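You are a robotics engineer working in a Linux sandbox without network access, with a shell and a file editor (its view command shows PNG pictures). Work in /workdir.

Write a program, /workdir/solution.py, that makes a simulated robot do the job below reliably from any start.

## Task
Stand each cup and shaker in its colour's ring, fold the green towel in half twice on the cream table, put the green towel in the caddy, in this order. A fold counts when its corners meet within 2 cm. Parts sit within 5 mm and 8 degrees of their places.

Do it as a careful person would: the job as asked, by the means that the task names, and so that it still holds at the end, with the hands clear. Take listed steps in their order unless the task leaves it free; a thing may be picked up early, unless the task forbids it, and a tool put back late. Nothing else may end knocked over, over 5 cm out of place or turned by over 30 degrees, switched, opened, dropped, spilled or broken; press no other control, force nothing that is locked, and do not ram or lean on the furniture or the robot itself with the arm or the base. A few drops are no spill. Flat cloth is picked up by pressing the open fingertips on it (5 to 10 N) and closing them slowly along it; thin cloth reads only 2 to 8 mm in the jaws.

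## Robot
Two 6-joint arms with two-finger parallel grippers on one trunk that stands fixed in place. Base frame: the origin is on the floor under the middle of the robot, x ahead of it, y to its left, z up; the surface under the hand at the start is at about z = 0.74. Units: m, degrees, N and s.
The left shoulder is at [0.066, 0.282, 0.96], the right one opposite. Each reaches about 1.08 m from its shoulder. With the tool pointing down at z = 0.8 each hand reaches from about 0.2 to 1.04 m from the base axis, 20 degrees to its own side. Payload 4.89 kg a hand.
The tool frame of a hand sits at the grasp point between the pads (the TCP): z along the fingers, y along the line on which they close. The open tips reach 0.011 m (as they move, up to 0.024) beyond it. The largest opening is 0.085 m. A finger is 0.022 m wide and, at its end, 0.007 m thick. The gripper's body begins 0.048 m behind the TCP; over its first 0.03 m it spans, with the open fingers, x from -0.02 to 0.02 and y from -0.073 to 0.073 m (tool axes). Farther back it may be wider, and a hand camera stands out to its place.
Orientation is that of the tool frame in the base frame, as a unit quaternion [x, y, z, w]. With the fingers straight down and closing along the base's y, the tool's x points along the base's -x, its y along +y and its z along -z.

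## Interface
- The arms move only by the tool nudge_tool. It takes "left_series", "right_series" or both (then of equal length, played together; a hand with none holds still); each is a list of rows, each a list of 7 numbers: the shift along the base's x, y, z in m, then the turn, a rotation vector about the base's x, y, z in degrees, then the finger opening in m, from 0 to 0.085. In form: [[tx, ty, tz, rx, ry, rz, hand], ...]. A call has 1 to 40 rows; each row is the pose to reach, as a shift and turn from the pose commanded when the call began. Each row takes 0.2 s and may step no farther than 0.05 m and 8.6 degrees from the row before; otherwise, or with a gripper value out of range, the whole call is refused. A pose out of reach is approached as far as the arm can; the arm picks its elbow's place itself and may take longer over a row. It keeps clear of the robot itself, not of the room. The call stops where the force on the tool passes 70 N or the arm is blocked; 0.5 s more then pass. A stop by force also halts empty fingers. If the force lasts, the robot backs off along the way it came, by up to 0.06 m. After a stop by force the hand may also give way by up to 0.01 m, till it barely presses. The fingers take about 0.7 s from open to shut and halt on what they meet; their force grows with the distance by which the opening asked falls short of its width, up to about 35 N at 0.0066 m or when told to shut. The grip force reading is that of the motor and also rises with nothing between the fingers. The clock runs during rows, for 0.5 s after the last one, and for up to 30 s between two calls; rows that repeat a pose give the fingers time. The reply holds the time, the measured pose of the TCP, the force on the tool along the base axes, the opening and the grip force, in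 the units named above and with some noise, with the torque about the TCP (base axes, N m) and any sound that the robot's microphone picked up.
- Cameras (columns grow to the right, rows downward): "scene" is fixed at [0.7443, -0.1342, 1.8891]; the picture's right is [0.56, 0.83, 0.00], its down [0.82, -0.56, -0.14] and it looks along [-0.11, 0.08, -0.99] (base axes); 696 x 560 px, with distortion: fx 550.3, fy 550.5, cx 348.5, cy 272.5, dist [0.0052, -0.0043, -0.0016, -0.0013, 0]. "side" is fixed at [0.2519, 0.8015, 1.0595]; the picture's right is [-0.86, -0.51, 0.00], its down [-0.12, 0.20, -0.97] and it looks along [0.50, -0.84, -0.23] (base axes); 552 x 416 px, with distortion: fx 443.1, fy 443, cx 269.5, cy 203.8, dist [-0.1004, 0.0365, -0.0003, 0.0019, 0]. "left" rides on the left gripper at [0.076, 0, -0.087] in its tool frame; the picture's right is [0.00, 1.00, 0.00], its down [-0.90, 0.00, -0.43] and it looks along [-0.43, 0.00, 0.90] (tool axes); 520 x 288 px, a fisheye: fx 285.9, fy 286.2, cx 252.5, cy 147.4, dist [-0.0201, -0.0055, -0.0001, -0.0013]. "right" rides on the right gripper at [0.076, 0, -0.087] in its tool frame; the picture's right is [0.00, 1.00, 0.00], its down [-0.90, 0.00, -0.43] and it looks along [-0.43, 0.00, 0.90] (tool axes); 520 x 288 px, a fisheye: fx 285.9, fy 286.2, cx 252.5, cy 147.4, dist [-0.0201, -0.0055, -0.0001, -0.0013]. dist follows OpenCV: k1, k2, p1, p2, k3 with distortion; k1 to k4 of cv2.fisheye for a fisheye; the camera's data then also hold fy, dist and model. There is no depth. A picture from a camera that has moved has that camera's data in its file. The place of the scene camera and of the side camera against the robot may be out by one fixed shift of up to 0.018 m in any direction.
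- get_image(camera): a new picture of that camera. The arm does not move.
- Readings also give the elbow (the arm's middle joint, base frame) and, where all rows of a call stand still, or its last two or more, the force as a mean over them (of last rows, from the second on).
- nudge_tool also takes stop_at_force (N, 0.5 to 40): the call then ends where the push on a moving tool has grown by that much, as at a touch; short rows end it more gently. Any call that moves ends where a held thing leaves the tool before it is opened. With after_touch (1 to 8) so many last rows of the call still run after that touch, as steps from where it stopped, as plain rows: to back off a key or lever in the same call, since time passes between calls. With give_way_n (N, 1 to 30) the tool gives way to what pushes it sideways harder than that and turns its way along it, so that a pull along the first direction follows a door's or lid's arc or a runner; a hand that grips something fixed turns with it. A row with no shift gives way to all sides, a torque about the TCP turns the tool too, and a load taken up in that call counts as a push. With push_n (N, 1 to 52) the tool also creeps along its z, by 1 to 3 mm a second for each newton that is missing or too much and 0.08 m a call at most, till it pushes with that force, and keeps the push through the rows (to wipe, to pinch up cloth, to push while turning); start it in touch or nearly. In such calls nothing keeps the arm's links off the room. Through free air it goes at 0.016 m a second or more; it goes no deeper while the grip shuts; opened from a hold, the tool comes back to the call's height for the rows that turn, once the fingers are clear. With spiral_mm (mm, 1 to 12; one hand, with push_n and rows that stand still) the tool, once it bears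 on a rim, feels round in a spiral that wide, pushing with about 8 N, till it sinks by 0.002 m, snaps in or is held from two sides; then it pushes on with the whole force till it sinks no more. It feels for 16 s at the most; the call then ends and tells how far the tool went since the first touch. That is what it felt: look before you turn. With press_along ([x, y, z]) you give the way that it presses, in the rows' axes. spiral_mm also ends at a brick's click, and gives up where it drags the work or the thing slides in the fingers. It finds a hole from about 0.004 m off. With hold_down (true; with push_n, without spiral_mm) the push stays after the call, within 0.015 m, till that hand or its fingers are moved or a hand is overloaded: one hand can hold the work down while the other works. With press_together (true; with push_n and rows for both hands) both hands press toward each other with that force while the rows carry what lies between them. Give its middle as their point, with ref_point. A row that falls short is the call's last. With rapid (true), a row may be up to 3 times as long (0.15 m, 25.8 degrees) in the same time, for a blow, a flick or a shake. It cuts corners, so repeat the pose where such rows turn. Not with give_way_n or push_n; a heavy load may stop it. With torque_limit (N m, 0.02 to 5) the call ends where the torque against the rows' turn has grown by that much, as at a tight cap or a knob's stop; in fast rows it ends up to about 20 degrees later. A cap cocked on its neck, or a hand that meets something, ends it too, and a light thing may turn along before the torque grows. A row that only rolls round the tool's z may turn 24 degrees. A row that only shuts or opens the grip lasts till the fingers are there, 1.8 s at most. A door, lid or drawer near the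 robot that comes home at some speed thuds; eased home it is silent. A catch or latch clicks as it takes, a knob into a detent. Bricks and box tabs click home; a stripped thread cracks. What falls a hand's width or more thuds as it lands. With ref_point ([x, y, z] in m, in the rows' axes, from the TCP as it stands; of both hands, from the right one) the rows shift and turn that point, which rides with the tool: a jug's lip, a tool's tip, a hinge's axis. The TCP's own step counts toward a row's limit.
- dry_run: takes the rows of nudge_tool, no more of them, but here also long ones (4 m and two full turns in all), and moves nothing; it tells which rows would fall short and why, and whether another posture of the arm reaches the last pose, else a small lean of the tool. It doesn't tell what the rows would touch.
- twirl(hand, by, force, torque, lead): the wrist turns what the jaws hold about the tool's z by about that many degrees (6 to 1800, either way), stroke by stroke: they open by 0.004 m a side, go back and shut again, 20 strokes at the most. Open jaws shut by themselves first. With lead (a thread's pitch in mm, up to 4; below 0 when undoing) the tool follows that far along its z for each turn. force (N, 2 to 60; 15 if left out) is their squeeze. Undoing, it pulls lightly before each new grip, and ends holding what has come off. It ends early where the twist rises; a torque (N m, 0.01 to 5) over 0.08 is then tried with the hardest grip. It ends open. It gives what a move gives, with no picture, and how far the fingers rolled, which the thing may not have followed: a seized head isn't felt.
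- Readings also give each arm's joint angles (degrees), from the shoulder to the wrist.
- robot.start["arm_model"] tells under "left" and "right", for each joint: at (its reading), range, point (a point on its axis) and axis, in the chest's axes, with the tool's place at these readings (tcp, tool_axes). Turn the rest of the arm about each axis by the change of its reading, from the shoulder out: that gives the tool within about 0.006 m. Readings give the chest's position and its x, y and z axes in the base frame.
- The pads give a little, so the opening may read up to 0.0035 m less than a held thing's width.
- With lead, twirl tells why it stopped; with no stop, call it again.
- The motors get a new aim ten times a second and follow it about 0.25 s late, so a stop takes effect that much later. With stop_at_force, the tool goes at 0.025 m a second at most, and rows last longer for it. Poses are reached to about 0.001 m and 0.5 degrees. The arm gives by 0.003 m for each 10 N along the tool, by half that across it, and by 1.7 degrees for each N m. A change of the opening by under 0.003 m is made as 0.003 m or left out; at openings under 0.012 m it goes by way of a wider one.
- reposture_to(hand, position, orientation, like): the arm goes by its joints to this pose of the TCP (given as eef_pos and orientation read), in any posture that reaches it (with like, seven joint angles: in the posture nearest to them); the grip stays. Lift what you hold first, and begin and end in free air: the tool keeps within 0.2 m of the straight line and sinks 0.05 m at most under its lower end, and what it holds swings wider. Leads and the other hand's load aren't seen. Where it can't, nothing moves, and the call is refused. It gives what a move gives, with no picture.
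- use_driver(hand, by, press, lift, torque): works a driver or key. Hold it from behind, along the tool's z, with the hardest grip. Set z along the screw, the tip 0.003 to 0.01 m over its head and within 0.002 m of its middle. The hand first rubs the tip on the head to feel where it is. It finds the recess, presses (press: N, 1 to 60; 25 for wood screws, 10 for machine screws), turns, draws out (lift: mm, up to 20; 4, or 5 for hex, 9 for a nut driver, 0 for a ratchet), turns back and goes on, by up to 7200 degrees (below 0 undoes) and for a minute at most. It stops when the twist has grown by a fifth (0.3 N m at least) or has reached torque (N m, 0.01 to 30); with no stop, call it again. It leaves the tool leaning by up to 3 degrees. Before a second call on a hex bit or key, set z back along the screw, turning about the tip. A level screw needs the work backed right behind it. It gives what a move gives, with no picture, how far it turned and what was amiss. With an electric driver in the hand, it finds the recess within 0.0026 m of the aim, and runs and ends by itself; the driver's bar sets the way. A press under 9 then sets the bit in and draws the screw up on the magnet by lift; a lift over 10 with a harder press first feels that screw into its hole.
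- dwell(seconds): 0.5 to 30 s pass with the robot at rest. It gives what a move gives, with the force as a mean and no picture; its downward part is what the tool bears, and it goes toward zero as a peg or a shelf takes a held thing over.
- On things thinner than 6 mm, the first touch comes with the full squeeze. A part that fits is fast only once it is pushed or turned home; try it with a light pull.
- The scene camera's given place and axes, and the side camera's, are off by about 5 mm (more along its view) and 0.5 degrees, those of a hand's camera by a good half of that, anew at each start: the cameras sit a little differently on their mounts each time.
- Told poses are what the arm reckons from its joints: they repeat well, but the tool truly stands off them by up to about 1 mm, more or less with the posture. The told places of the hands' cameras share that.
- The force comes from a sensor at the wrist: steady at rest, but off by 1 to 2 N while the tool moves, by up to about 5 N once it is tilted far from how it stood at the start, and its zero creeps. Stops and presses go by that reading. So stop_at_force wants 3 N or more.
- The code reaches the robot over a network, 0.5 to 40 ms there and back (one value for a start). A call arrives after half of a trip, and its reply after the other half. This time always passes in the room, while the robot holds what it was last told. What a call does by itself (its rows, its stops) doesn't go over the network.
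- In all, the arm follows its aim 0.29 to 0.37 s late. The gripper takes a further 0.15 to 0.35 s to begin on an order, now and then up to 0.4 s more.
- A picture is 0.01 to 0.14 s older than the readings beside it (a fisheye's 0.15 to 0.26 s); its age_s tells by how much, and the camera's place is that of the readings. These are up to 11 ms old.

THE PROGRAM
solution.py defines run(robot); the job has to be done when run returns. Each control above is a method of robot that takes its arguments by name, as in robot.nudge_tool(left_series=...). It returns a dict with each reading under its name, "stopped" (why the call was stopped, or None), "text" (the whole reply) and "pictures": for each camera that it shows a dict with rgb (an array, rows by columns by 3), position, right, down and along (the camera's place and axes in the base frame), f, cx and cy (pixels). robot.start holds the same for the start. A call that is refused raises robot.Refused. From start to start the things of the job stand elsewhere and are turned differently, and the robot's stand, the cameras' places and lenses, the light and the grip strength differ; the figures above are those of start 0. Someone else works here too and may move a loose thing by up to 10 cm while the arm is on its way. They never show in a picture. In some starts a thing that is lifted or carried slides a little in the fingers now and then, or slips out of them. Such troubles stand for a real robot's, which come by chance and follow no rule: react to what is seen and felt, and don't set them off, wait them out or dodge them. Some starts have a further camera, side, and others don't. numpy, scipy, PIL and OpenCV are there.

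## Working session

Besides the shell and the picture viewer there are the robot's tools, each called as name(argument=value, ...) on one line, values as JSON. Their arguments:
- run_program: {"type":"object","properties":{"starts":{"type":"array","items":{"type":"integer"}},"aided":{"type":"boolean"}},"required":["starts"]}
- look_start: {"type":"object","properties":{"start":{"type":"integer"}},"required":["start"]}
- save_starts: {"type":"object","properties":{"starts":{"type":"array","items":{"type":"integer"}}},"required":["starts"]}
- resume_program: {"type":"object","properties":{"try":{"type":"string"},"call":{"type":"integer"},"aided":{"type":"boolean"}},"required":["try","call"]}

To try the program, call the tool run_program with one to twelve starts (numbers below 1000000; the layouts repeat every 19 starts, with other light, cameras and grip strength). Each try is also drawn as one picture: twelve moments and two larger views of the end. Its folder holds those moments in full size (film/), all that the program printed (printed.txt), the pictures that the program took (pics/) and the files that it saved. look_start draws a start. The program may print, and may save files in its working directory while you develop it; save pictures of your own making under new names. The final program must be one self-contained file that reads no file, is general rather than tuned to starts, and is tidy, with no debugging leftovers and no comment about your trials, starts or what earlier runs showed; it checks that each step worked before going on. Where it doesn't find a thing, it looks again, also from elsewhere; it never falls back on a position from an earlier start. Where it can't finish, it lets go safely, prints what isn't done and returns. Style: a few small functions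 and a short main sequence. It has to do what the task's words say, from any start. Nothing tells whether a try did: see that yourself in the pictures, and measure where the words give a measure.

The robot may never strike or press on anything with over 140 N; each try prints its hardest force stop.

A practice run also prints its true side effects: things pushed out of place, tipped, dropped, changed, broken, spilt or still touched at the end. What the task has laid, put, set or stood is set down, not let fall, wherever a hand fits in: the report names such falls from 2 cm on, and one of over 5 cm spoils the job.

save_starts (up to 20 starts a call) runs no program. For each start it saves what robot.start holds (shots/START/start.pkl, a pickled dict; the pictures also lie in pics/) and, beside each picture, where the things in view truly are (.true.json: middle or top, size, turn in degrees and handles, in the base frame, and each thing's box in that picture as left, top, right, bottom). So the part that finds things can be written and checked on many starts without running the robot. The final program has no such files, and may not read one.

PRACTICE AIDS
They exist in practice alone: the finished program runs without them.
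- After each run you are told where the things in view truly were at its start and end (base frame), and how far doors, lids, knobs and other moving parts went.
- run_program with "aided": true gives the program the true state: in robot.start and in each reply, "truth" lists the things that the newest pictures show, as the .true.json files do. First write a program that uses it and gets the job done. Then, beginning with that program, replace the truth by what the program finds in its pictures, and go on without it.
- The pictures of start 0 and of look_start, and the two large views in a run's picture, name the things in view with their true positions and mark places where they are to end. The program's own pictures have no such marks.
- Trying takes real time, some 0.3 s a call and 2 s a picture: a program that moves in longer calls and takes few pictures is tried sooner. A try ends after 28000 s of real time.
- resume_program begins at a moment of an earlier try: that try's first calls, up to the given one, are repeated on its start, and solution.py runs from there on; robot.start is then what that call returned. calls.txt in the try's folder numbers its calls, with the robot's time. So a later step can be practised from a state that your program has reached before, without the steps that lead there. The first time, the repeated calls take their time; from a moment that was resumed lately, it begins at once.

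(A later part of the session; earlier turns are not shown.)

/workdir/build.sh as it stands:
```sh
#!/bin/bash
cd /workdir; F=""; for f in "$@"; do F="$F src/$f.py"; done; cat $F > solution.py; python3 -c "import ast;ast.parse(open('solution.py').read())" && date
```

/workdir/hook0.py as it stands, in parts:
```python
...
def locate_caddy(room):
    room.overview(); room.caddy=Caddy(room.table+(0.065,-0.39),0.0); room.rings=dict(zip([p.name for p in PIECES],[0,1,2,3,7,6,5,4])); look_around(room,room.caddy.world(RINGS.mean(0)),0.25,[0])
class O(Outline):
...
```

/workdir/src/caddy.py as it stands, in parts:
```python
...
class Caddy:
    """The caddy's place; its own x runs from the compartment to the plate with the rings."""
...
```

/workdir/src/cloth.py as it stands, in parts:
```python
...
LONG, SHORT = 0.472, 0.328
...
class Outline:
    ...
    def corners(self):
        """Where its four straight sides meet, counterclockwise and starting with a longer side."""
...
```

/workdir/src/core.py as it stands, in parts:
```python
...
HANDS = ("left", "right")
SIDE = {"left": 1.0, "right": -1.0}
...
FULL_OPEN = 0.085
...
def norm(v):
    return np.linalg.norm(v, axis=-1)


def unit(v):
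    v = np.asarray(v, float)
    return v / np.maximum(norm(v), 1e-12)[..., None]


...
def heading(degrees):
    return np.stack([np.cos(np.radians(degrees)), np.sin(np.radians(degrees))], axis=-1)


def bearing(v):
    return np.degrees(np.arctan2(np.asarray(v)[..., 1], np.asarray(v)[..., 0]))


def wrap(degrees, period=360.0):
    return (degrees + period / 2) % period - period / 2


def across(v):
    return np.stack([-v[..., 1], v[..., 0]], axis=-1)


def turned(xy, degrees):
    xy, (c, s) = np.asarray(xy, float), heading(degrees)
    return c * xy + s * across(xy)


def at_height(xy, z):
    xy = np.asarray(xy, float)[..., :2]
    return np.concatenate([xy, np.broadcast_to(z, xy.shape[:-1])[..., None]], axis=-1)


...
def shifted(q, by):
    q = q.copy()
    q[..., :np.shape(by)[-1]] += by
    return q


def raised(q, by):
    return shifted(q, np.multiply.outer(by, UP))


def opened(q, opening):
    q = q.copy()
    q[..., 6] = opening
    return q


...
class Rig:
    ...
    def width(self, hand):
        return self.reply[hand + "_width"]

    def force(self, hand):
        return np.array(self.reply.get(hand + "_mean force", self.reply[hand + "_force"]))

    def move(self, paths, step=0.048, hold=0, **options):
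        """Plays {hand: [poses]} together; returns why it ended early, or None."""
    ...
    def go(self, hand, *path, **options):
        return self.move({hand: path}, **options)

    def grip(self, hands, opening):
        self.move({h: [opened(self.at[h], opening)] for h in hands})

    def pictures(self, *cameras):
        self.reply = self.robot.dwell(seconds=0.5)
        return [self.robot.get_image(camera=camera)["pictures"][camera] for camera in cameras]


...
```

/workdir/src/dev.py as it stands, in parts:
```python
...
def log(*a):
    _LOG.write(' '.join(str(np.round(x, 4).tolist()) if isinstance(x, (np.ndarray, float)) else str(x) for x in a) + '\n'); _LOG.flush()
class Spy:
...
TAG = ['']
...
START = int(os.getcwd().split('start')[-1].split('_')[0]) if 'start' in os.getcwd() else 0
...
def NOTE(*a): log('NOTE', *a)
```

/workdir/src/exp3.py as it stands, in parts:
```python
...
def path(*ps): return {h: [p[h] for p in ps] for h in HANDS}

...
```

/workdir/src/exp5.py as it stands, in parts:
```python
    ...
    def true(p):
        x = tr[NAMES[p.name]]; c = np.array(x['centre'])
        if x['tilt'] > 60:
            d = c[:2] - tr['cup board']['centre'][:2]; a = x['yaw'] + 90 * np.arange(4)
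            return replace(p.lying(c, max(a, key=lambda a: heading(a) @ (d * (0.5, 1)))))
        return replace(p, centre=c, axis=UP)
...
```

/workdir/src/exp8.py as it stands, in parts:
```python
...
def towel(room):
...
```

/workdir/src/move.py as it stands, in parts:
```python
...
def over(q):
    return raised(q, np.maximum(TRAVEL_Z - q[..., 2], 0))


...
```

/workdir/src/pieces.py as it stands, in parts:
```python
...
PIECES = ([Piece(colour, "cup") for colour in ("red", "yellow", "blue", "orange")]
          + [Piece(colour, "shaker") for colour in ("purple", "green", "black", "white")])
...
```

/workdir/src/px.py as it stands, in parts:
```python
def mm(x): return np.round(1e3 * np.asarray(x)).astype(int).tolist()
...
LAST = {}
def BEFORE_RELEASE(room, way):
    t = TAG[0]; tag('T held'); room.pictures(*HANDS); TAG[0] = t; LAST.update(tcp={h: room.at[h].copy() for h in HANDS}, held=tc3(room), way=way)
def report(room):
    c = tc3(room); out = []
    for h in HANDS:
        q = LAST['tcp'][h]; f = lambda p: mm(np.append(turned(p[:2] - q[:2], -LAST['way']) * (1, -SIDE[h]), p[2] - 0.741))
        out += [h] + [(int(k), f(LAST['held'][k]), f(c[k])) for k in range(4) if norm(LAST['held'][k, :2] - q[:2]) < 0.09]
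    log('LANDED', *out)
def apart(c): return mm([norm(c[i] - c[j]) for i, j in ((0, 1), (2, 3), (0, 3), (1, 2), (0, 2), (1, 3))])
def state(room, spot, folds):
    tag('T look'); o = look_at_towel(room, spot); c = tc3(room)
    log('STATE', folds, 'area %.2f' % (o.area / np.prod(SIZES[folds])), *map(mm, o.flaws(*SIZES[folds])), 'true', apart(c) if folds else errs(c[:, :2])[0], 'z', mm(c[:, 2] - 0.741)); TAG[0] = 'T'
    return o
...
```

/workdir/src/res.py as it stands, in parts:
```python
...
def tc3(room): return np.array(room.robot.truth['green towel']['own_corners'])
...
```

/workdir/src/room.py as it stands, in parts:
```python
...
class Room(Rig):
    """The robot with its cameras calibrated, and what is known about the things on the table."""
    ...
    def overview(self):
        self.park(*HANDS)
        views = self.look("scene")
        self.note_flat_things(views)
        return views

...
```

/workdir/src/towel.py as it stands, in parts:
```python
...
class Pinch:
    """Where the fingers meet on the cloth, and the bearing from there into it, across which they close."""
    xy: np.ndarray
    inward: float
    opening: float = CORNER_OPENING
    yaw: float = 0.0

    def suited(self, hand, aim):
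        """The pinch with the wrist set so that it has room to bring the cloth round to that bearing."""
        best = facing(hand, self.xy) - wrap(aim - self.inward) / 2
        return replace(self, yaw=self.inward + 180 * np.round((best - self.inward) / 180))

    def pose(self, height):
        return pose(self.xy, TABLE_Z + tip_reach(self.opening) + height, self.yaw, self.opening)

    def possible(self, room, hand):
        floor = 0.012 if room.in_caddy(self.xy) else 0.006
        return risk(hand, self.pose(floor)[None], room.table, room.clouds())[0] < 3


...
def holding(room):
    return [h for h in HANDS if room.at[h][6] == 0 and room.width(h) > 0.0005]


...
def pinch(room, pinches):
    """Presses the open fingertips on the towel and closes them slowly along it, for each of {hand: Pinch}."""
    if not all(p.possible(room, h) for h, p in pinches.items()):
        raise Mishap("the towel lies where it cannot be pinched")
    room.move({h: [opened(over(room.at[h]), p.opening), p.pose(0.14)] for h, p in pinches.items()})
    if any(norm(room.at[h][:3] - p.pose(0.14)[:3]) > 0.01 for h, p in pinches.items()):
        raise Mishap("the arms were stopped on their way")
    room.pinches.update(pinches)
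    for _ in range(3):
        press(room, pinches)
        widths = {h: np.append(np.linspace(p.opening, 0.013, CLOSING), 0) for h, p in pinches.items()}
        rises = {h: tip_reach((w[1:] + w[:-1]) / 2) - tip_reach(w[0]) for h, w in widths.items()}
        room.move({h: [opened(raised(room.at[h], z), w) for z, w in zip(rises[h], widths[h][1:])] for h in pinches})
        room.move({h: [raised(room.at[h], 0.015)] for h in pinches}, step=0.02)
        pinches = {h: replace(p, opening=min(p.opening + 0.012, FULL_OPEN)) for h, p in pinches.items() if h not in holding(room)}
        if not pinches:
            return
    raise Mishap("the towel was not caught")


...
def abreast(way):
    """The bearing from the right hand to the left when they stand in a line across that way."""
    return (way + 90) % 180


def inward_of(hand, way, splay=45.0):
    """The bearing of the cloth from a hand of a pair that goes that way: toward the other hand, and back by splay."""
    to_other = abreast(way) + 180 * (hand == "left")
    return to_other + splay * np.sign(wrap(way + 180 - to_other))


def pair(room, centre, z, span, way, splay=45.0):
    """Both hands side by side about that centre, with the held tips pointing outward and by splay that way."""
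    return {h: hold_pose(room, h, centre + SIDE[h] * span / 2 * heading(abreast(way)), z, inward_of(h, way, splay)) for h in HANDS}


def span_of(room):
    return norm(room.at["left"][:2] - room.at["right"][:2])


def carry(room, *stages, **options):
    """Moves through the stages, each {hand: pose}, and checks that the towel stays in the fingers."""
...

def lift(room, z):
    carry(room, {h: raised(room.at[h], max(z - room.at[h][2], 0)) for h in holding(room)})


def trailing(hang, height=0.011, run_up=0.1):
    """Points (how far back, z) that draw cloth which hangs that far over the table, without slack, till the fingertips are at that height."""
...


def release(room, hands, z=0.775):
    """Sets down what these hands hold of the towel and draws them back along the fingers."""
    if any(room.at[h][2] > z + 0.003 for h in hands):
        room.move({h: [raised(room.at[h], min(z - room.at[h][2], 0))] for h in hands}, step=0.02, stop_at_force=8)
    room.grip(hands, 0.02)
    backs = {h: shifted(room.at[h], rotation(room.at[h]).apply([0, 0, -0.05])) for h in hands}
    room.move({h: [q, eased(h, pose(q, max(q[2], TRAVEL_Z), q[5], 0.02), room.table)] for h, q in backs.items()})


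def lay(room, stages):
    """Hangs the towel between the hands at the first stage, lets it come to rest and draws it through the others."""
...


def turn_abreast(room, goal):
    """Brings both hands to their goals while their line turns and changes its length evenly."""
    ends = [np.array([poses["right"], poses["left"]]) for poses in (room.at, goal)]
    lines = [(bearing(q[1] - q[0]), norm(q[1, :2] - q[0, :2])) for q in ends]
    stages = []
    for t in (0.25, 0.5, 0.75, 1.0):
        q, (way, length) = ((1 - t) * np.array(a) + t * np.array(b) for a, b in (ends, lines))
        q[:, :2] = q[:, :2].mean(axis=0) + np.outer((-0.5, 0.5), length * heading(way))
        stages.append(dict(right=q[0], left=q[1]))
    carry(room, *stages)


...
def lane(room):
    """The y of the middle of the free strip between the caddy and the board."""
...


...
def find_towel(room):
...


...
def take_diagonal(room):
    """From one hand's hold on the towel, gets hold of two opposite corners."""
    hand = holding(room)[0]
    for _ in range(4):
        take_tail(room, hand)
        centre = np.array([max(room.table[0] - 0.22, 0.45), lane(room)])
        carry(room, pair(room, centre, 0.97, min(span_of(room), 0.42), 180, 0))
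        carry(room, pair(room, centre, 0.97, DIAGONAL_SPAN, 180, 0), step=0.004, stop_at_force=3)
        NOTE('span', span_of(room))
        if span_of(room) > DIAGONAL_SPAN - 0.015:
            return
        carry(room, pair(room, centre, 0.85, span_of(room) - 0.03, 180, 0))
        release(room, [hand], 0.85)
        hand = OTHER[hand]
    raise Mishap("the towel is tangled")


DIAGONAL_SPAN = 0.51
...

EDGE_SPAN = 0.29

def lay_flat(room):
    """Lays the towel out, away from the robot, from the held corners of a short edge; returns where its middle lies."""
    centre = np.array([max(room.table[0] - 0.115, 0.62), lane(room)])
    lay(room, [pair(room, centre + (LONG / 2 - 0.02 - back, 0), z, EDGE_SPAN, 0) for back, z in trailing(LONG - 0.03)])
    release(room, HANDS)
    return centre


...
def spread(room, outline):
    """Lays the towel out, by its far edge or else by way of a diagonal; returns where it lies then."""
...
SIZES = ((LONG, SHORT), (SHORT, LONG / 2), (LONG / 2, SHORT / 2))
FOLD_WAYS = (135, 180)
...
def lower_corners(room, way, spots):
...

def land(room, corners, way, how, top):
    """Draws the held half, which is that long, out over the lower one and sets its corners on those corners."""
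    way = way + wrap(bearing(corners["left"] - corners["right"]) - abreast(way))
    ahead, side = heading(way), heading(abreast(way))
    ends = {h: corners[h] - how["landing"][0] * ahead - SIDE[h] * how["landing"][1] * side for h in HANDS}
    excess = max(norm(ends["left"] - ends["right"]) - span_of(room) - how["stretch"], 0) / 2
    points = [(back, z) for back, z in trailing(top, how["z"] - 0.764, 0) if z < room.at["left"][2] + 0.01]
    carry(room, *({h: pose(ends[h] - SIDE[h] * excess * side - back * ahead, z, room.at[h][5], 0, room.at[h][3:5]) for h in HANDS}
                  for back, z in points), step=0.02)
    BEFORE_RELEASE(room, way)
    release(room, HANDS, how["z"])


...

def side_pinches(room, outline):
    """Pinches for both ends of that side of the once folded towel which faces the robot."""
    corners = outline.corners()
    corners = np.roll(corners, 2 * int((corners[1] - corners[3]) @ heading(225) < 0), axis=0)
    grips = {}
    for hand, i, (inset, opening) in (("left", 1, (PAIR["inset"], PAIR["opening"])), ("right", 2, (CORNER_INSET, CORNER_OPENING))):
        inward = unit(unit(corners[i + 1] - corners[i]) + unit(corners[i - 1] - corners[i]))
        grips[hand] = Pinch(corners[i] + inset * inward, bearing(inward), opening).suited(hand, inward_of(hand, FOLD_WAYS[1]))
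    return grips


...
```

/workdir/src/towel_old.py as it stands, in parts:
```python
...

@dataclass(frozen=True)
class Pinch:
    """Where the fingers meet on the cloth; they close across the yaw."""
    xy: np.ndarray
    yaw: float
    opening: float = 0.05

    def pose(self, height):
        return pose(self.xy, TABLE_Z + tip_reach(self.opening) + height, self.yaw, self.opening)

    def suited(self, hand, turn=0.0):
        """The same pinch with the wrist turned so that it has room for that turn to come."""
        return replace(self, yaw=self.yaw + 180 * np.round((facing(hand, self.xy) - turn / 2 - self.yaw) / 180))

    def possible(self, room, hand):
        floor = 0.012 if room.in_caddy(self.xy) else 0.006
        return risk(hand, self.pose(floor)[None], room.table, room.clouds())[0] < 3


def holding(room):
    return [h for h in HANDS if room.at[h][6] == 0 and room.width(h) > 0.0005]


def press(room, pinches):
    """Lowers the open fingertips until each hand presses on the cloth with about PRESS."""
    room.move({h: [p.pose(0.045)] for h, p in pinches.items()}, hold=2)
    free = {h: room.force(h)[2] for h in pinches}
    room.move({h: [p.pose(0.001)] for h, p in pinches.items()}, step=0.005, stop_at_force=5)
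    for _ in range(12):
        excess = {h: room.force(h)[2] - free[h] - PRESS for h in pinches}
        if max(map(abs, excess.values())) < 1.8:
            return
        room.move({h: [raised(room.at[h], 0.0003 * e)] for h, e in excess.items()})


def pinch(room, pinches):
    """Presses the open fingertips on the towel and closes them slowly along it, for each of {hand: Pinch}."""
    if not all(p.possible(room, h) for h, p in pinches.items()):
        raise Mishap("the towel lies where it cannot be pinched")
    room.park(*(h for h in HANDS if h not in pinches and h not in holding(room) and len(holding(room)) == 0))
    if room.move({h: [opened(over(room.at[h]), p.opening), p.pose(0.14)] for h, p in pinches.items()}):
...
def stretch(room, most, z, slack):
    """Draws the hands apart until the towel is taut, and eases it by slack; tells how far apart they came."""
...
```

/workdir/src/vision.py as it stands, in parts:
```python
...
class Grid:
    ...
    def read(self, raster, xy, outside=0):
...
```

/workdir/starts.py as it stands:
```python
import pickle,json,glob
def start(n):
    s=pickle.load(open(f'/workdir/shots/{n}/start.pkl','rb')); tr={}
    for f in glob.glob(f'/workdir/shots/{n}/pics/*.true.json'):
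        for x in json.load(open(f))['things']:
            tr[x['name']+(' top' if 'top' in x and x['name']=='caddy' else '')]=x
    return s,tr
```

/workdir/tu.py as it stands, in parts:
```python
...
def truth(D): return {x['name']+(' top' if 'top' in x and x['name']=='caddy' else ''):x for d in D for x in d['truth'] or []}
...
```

View /workdir/v/o.png

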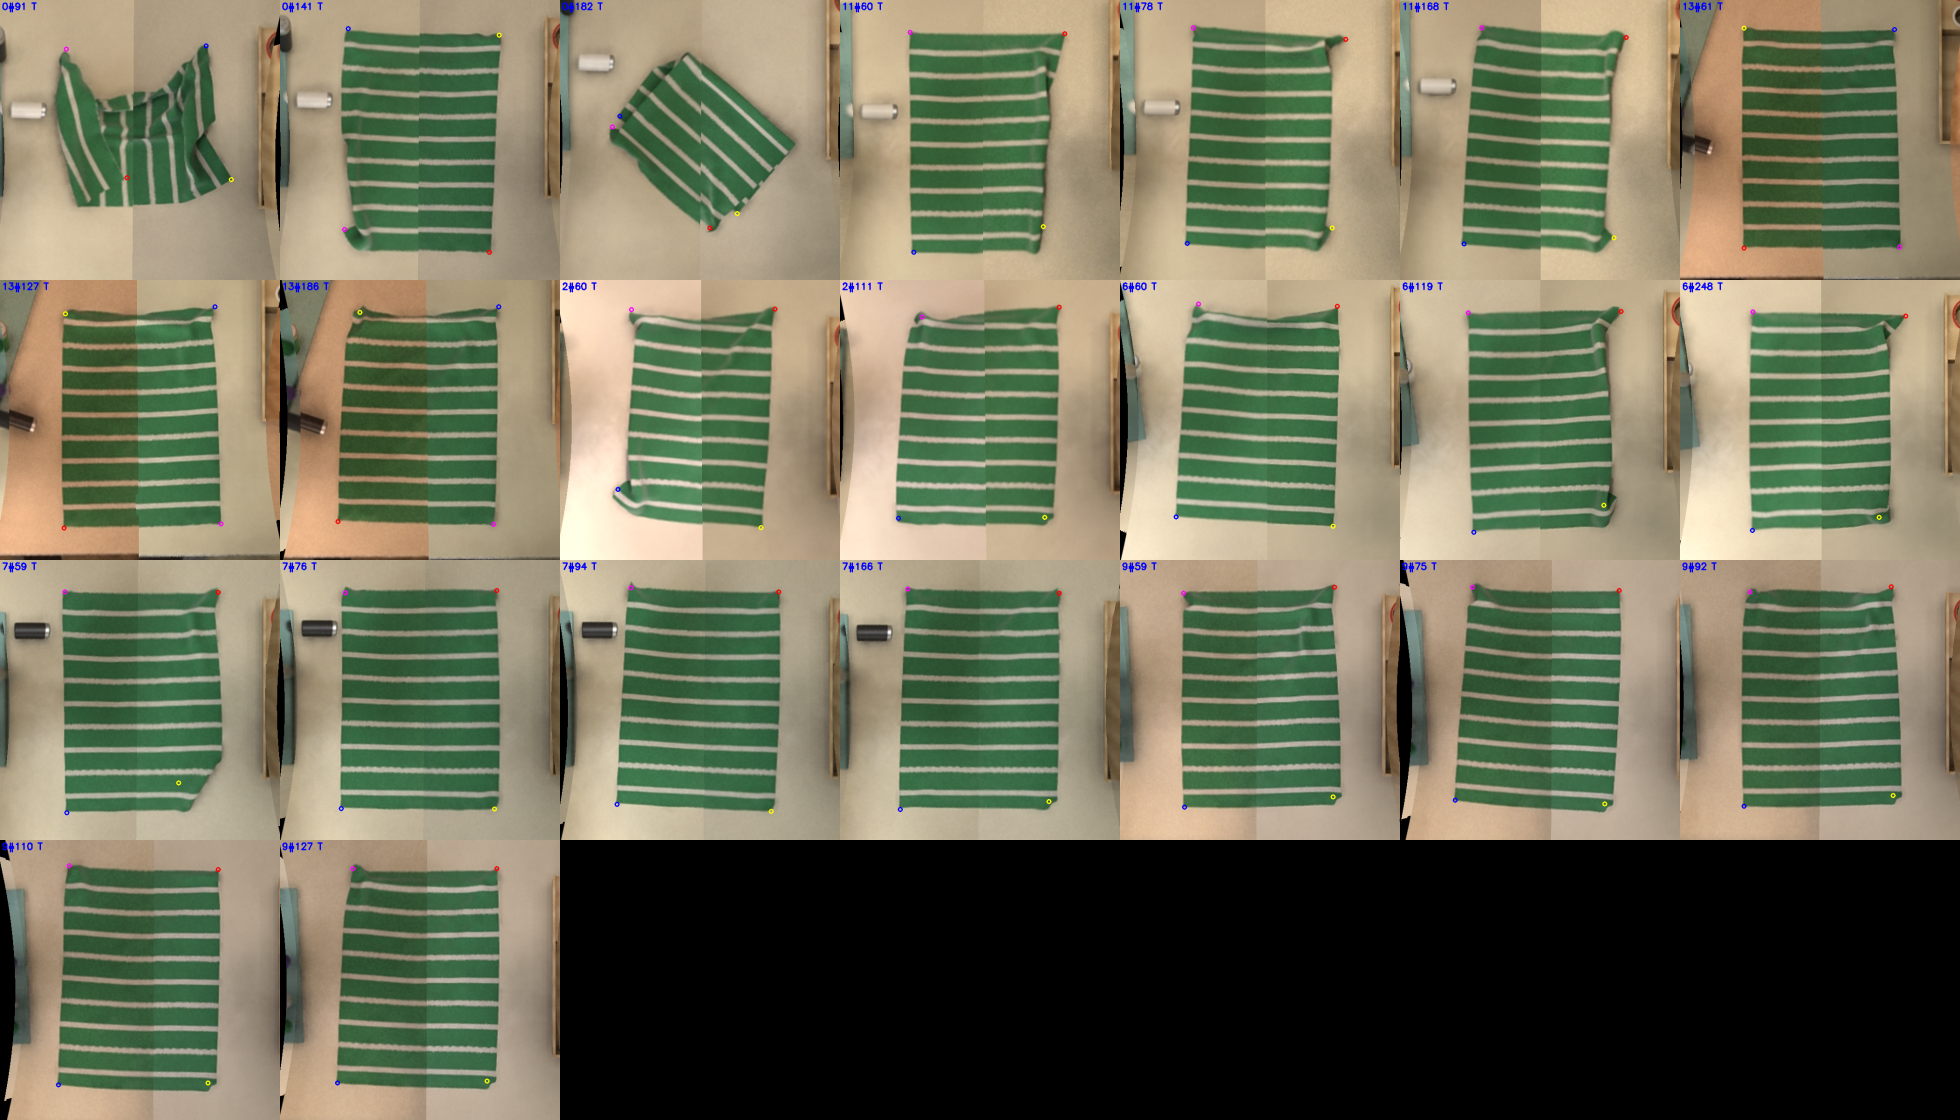

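```bash
cd /workdir && grep -h 'limit at 70' runs/022_start*/log.txt | cut -c1-60; grep -A3 -B3 '^67 ' runs/022_start13/calls.txt; python3 - <<'E'
s=open('/workdir/src/towel.py').read()
# pinch with a creep of the hand while it closes
s=s.replace('''    yaw: float = 0.0

    def suited''','''    yaw: float = 0.0
    creep: tuple = (0.0, 0.0)

    def suited''')
s=s.replace('''        room.move({h: [opened(raised(room.at[h], z), w) for z, w in zip(rises[h], widths[h][1:])] for h in pinches})
''','''        room.move({h: [opened(shifted(room.at[h], at_height(np.multiply(p.creep, 1 - w / p.opening), z)), w)
                       for z, w in zip(rises[h], widths[h][1:])] for h, p in pinches.items()})
''')
s=s.replace('''pinches = {h: replace(p, opening=min(p.opening + 0.012, FULL_OPEN)) for h, p in pinches.items() if h not in holding(room)}''',
'''pinches = {h: replace(p, xy=p.xy + 0.008 * heading(p.inward), opening=min(p.opening + 0.008, FULL_OPEN))
                   for h, p in pinches.items() if h not in holding(room)}''')
s=s.replace('''def release(room, hands, z=0.775):''','''def release(room, hands, z=0.775, opening=0.02):''').replace('room.grip(hands, 0.02)','room.grip(hands, opening)').replace('q[5], 0.02), room.table)] for h, q in backs','q[5], opening), room.table)] for h, q in backs')
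# force-limited span before laying flat
s=s.replace('''    lay(room, [pair(room, centre + (LONG / 2 - 0.02 - back, 0), z, EDGE_SPAN, 0) for back, z in trailing(LONG - 0.03)])
''','''    span = stretch(room, centre - (0.12, 0), 1.0, EDGE_SPAN, 0, 45) - 0.012
    lay(room, [pair(room, centre + (LONG / 2 - 0.02 - back, 0), z, span, 0) for back, z in trailing(LONG - 0.03)])
''')
s=s.replace('EDGE_SPAN = 0.29','EDGE_SPAN = 0.305')
s=s.replace('''def turn_abreast(room, goal):''','''def stretch(room, centre, z, span, way, splay):
    """Lifts the towel between the hands and parts them till it is taut, by that span at most; returns how far."""
    lift(room, z - 0.12)
    turn_abreast(room, pair(room, centre, z, min(span_of(room), 0.8 * span), way, splay))
    carry(room, pair(room, centre, z, span, way, splay), step=0.003, stop_at_force=3)
    NOTE('span', span_of(room))
    return span_of(room)


def turn_abreast(room, goal):''')
s=s.replace('''        carry(room, pair(room, centre, 0.97, min(span_of(room), 0.42), 180, 0))
        carry(room, pair(room, centre, 0.97, DIAGONAL_SPAN, 180, 0), step=0.004, stop_at_force=3)
        NOTE('span', span_of(room))
        if span_of(room) > DIAGONAL_SPAN - 0.015:
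''','''        if stretch(room, centre, 0.97, DIAGONAL_SPAN, 180, 0) > DIAGONAL_SPAN - 0.015:
''')
s=s.replace('''def lift(room, z):
    carry(room, {h: raised(room.at[h], max(z - room.at[h][2], 0)) for h in holding(room)})''','''def lift(room, z):
    if any(room.at[h][2] < z - 0.01 for h in holding(room)):
        carry(room, {h: raised(room.at[h], max(z - room.at[h][2], 0)) for h in holding(room)})''')
a=s.index('def land('); b=s.index('def side_pinches')
s=s[:a]+'''@dataclass(frozen=True)
class Style:
    splay: float
    back: float
    inside: float
    opening: float
    creep: float
    landing: tuple = (0.02, 0.008)
    z: float = 0.777
    loose: float = 0.02


def corner_pinches(corners, way, aim, how):
    """Pinches for these corners of an edge that faces about that way, to be turned to face the aim."""
    way += wrap(bearing(corners["left"] - corners["right"]) - abreast(way))
    ahead, side, grips = heading(way), unit(corners["left"] - corners["right"]), {}
    for h in HANDS:
        inner = -SIDE[h] * side
        inward = np.cos(np.radians(how.splay)) * inner - np.sin(np.radians(how.splay)) * ahead
        creep = how.creep * how.opening / 2 * across(inward) * np.sign(across(inward) @ inner)
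        grips[h] = Pinch(corners[h] - how.back * ahead + how.inside * inner, bearing(inward), how.opening, 0, creep).suited(h, inward_of(h, aim, how.splay))
    return grips


def lay_under(room, tail, way, length, top, how):
    """Lays the held towel down backward, its far edge at the tail, and comes forward again with top of it still in the air."""
    hang, low, span = length - 0.017, 0.77 * top, span_of(room)
    points = [(hang - 0.87 * low - back, z) for back, z in trailing(hang, low)]
    points += [(hang - 2 * top + 0.017 + back, z) for back, z in trailing(top, 0, 0)[2:3]]
    lay(room, [pair(room, tail - s * heading(way), z, span, way, how.splay) for s, z in points])


def land(room, corners, way, top, how):
    """Draws the held half, which is that long, out over the lower one and sets its corners on those corners."""
    way = way + wrap(bearing(corners["left"] - corners["right"]) - abreast(way))
    ahead, side = heading(way), heading(abreast(way))
    ends = {h: corners[h] - how.landing[0] * ahead - SIDE[h] * how.landing[1] * side for h in HANDS}
    excess = max(norm(ends["left"] - ends["right"]) - span_of(room) - 0.004, 0) / 2
    points = [(back, z) for back, z in trailing(top, how.z - 0.764, 0) if z < room.at["left"][2] + 0.005]
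    carry(room, *({h: pose(ends[h] - SIDE[h] * excess * side - back * ahead, z, room.at[h][5], 0) for h in HANDS} for back, z in points), step=0.02)
    BEFORE_RELEASE(room, way)
    release(room, HANDS, how.z, how.loose)


def fold(room, folds, how):
    """Lays the lower half of the held towel down backward, and brings the held corners over onto its corners."""
    way, (length, width) = FOLD_WAYS[folds], SIZES[folds]
    centre = np.array([max(room.table[0] - 0.12, 0.56), lane(room)])
    tail, top = centre + length / 4 * heading(way), length / 2 - 0.017
    lay_under(room, tail, way, length, top, how)
    spots = {h: tail + SIDE[h] * width / 2 * heading(abreast(way)) for h in HANDS}
    land(room, lower_corners(room, way, spots), way, top, how)
    return centre


'''+s[b:]
open('/workdir/src/towel.py','w').write(s)
E
grep -n "def lower_corner" -A16 src/towel.py
```

```text
#69 nudge t=143.9 real=548  stopped in row 5 (right hand): t
#67 nudge t=145.2 real=555  stopped in row 5 (right hand): t
#70 nudge t=148.8 real=539  stopped in row 5 (right hand): t
64 140.7 s nudge_tool
65 141.6 s nudge_tool
66 142.5 s nudge_tool
67 145.2 s nudge_tool
68 146.1 s nudge_tool
69 148.1 s nudge_tool
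70 150.4 s nudge_tool
314:def lower_corner(room, view, hand, way, spot):
315-    """The corner of the lower half near that spot, and how square it looks."""
316-    outline = Outline([view], room.table, 0.0003)
317-    near = outline.rim[norm(outline.rim - spot) < 0.09]
318-    if not len(near):
319-        return spot, 0.0
320-    tip = near[np.argmin(near @ heading(inward_of(hand, way)))]
321-    return tip, outline.squareness(tip)
322-
323-
324:def lower_corners(room, way, spots):
325-    found = {h: lower_corner(room, view, h, way, spots[h]) for h, view in zip(HANDS, room.look(*HANDS))}
326-    NOTE('lower', *[x for h in HANDS for x in (turned(found[h][0] - spots[h], -way) * 1e3, found[h][1])])
327-    return {h: tip for h, (tip, square) in found.items()}, min(square for tip, square in found.values())
328-
329-
330-@dataclass(frozen=True)
331-class Style:
332-    splay: float
333-    back: float
334-    inside: float
335-    opening: float
336-    creep: float
337-    landing: tuple = (0.02, 0.008)
338-    z: float = 0.777
339-    loose: float = 0.02
340-
```

```bash
cd /workdir && python3 - <<'E'
s=open('/workdir/src/towel.py').read()
s=s.replace('(hang - 2 * top + 0.017 + back, z)','(hang - 2 * top + back, z)')
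s=s.replace('''bearing(inward), how.opening, 0, creep).suited(h, inward_of(h, aim, how.splay))''','''bearing(inward), how.opening, bearing(inward), creep)''')
s=s.replace('def corner_pinches(corners, way, aim, how):','def corner_pinches(corners, way, how):')
open('/workdir/src/towel.py','w').write(s)
E
cat > src/exp11.py <<'E'
RNG = np.random.default_rng(START + 300)
def pick(*a): return a[RNG.integers(len(a))]
STYLES = dict(D1=Style(45, 0.017, 0.017, 0.062, 0), D2=Style(45, 0.017, 0.017, 0.062, 0.8), A1=Style(0, 0.02, 0.012, 0.045, 0), A2=Style(0, 0.022, 0.012, 0.062, 0),
              A3=Style(0, 0.036, 0.012, 0.08, 0), C=Style(22, 0.024, 0.016, 0.055, 0.4), B=Style(90, 0.012, 0.022, 0.05, 1.0))
SHARED = '/workdir/claim/land.txt'
def rel(p, h): q = LAST['tcp'][h]; return mm(np.append(turned(p[:2] - q[:2], -LAST['way']) * (1, -SIDE[h]), p[2] - 0.741))
def near_edge(room):
    c = tc3(room); i, j = min(((0, 3), (1, 2)), key=lambda e: c[list(e), 0].mean())
    return (i, j) if c[i, 1] > c[j, 1] else (j, i)
def tails(room, ids):
    far = dict(zip(HANDS, (i ^ 1 for i in ids))); c = tc3(room); return {h: c[k, :2] for h, k in far.items()}
def best_style():
    rows = [l.split() for l in open(SHARED)] if os.path.exists(SHARED) else []; out = []
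    for name, how in STYLES.items():
        x = np.array([[float(v) for v in r[1:4]] for r in rows if r[0] == name]).reshape(-1, 3)
        if len(x) >= 6: m = np.median(x, axis=0) * (1, 1, 0); out.append((np.minimum(norm(x - m), 25).mean() + RNG.normal() * 4 / np.sqrt(len(x)), name, replace(how, landing=tuple(m[:2] / 1e3))))
    return min(out, key=lambda o: o[0])[1:] if out else ('D1', STYLES['D1'])
def cycle(room, ids):
    name = pick(*STYLES); how = replace(STYLES[name], z=pick(0.772, 0.785), loose=pick(0.02, 0.045)); c = tc3(room); n = room.robot.n
    dirt = mm([norm(c[ids[0]] - c[ids[1]]) - SHORT, *(c[list(ids), 2] - 0.741)]); TAG[0] = 'T ' + name
    log('VAR', name, ids, dirt)
    pinch(room, corner_pinches({h: c[k, :2] for h, k in zip(HANDS, ids)}, 180, how)); widths = mm([room.width(h) for h in HANDS]); calls = room.robot.n - n
    tail, top = np.array([max(room.table[0] - 0.3, 0.4), lane(room)]), (LONG - 0.11) / 2 - 0.017
    lay_under(room, tail, 180, LONG, top, how); force = room.force('left')[1] - room.force('right')[1]
    room.pictures(*HANDS); t = tails(room, ids)
    land(room, {h: p + (0.11, 0) for h, p in t.items()}, 180, top, how)
    TAG[0] = 'T after ' + name; room.pictures(*HANDS); c = tc3(room); t2 = tails(room, ids)
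    for h, k, w in zip(HANDS, ids, widths):
        x = rel(c[k], h)
        log('RES', name, how.z, how.loose, h[0], 'k', k, 'w', w, 'calls', calls, 'dirt', dirt, 'held', rel(LAST['held'][k], h), 'land', x, 'F', round(force / 2, 1), 'tail', mm(t[h] - tail - (0, SIDE[h] * SHORT / 2)), 'moved', mm(t2[h] - t[h]))
        if abs(dirt[0]) < 14: open(SHARED, 'a').write('%s %d %d %d\n' % (name, *x))
def full(room, ids):
    name, how = best_style(); c = tc3(room); log('VAR full', name, how.landing); TAG[0] = 'T fold1'
    pinch(room, corner_pinches({h: c[k, :2] for h, k in zip(HANDS, ids)}, 180, how))
    for folds in (0, 1):
        way, (length, width) = FOLD_WAYS[folds], SIZES[folds]
        centre = np.array([max(room.table[0] - 0.12, 0.56), lane(room)]); tail, top = centre + length / 4 * heading(way), length / 2 - 0.017
        lay_under(room, tail, way, length, top, how)
        aims = spots = {h: tail + SIDE[h] * width / 2 * heading(abreast(way)) for h in HANDS}
        try: aims = lower_corners(room, way, spots)[0]
        except Mishap: pass
        if folds == 0: true = tails(room, ids)
        else:
            c = tc3(room); low = [k for k in range(4) if k not in P]; true = dict(left=c[low, :2].mean(axis=0), right=aims['right'] if norm(aims['right'] - spots['right']) < 0.05 else spots['right']); log('PAIR splay', mm(c[low[0]] - c[low[1]]), 'before', before)
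        log('NOTE true', *[mm(turned(true[h] - spots[h], -way)) for h in HANDS])
        land(room, true, way, top, how); o = state(room, centre, folds + 1); report(room); c = tc3(room)
        if folds or max(apart(c)[:2]) > 32: break
        q = o.corners(); q = np.roll(q, 2 * int((q[1] - q[3]) @ heading(225) < 0), axis=0); P = [ids[1], ids[1] ^ 1]; low = [k for k in range(4) if k not in P]
        before = mm(turned(c[low[0], :2] - c[low[1], :2], -45)), mm(turned(c[P[0], :2] - c[P[1], :2], -45)); TAG[0] = 'T fold2'
        pinch(room, corner_pinches(dict(left=q[1], right=q[2]), 225, replace(how, opening=min(how.opening + 0.008, 0.085))))
        log('PAIR', mm([room.width(h) for h in HANDS])); lift(room, 0.83); room.pictures(*HANDS); log('LIFTED', mm(tc3(room)[P, 2] - 0.741))
def run(robot):
    room = Room(Spy(robot)); room.overview(); pickle.dump((room.table, room.white, room.mount), open('room.pkl', 'wb'))
    room.caddy = Caddy(np.array(room.robot.truth['cream table']['top'][:2]) + (0.065, -0.39), 0.0)
    fresh = False
    while room.reply['t'] < 400:
        try:
            TAG[0] = 'T'; ids = near_edge(room); c = tc3(room)[list(ids)]
            if fresh and abs(norm(c[0] - c[1]) - SHORT) < 0.035 and c[:, 2].max() < 0.765 and abs(c[0, 0] - c[1, 0]) < 0.1:
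                if room.reply['t'] < 310: cycle(room, ids)
                else: return full(room, ids)
            elif room.reply['t'] > 310: return
            else:
                spot = spread(room, None if holding(room) else find_towel(room)); state(room, spot, 0); fresh = True
        except Mishap as e:
            log('MISHAP', e); fresh = False
            if len(holding(room)) == 2: room.grip(['right'], 0.03)
            for h in HANDS:
                if h not in holding(room): room.go(h, opened(over(room.at[h]), 0.06))
E
./build.sh core vision pieces caddy move plan room handle cloth towel dev res tr px exp11
cat > hookq.py <<'E'
exec(open('/workdir/hook0.py').read())
def run(robot):
    global look_at_towel, SHARED
    SHARED='/tmp/land.txt'
    room=Room(Spy(robot)); locate_caddy(room); room.placed={p.name for p in PIECES}; TAG[0]='T'; board=room.board.copy(); y=lane(room)
    C=np.array([[0.4,y+0.164,0.741],[0.872,y+0.164,0.741],[0.872,y-0.164,0.741],[0.4,y-0.164,0.741]]); globals()['tc3']=lambda room:S[0]; S=[C]
    _lu=lay_under
    def lu(room,tail,way,*a):
        _lu(room,tail,way,*a); S[0]=C.copy()
        for k,sg in ((1,1),(2,-1),(0,1),(3,-1)): S[0][k,:2]=tail+sg*0.164*heading(abreast(way))
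    globals()['lay_under']=lu
    _lat=look_at_towel
    def look_at_towel(room,xy,hands=HANDS):
        try: _lat(room,xy,hands)
        except Mishap: pass
        room.board=board; return O(np.array(xy),SIZES[1],45,room.table)
    _l=Room.look; Room.look=lambda s,*c:_l(s)*len(c)
    for i in range(12): S[0]=C; cycle(room,near_edge(room))
    S[0]=C; full(room,near_edge(room)); print(room.reply['t']); [print('   ',b) for b in BAD[:6]]
E
rm -f /tmp/land.txt; for n in 0 6 11; do python3 t_fake.py $n "$(cat hookq.py)" 2>&1 | tail -8 & done; wait; grep -E '^(NOTE|STATE|EDGE|PAIR|LIFTED|LANDED|STOW|MISHAP|CLASSIC|RES|VAR)' /tmp/fake_start0/log.txt | tail -14 | cut -c1-200
```

```text
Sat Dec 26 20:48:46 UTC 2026
468.49999999999886
452.099999999999
453.499999999999
RES A2 0.772 0.02 l k 0 w 2 calls 17 dirt [0, 0, 0] held [130, 10, 0] land [130, 10, 0] F 0.0 tail [0, 0] moved [0, 0]
RES A2 0.772 0.02 r k 3 w 2 calls 17 dirt [0, 0, 0] held [130, 10, 0] land [130, 10, 0] F 0.0 tail [0, 0] moved [0, 0]
VAR full B (np.float64(0.13), np.float64(0.045))
NOTE lower [-14.7624, 1.3654] 0.8709 [0.0, -0.0] 0.0
NOTE true [0, 0] [0, 0]
STATE 1 area 1.00 [0, 0, 0, 0] [-3, -1, -3, -1] true [0, 0, 328, 328, 328, 328] z [0, 0, 0, 0]
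LANDED left right
PAIR [2, 2]
LIFTED [0, 0]
NOTE lower [-86.0, -24.0] 0.1214 [0.0, -0.0] 0.0
PAIR splay [0, 0, 0] before ([0, 0], [0, 0])
NOTE true [0, -46] [0, 0]
STATE 2 area 1.99 [0, 0, 0, 0] [89, 71, 89, 71] true [0, 0, 328, 328, 328, 328] z [0, 0, 0, 0]
LANDED left right
```

```bash
cd /workdir && rm -f claim/*
```

```text
(no output)
```

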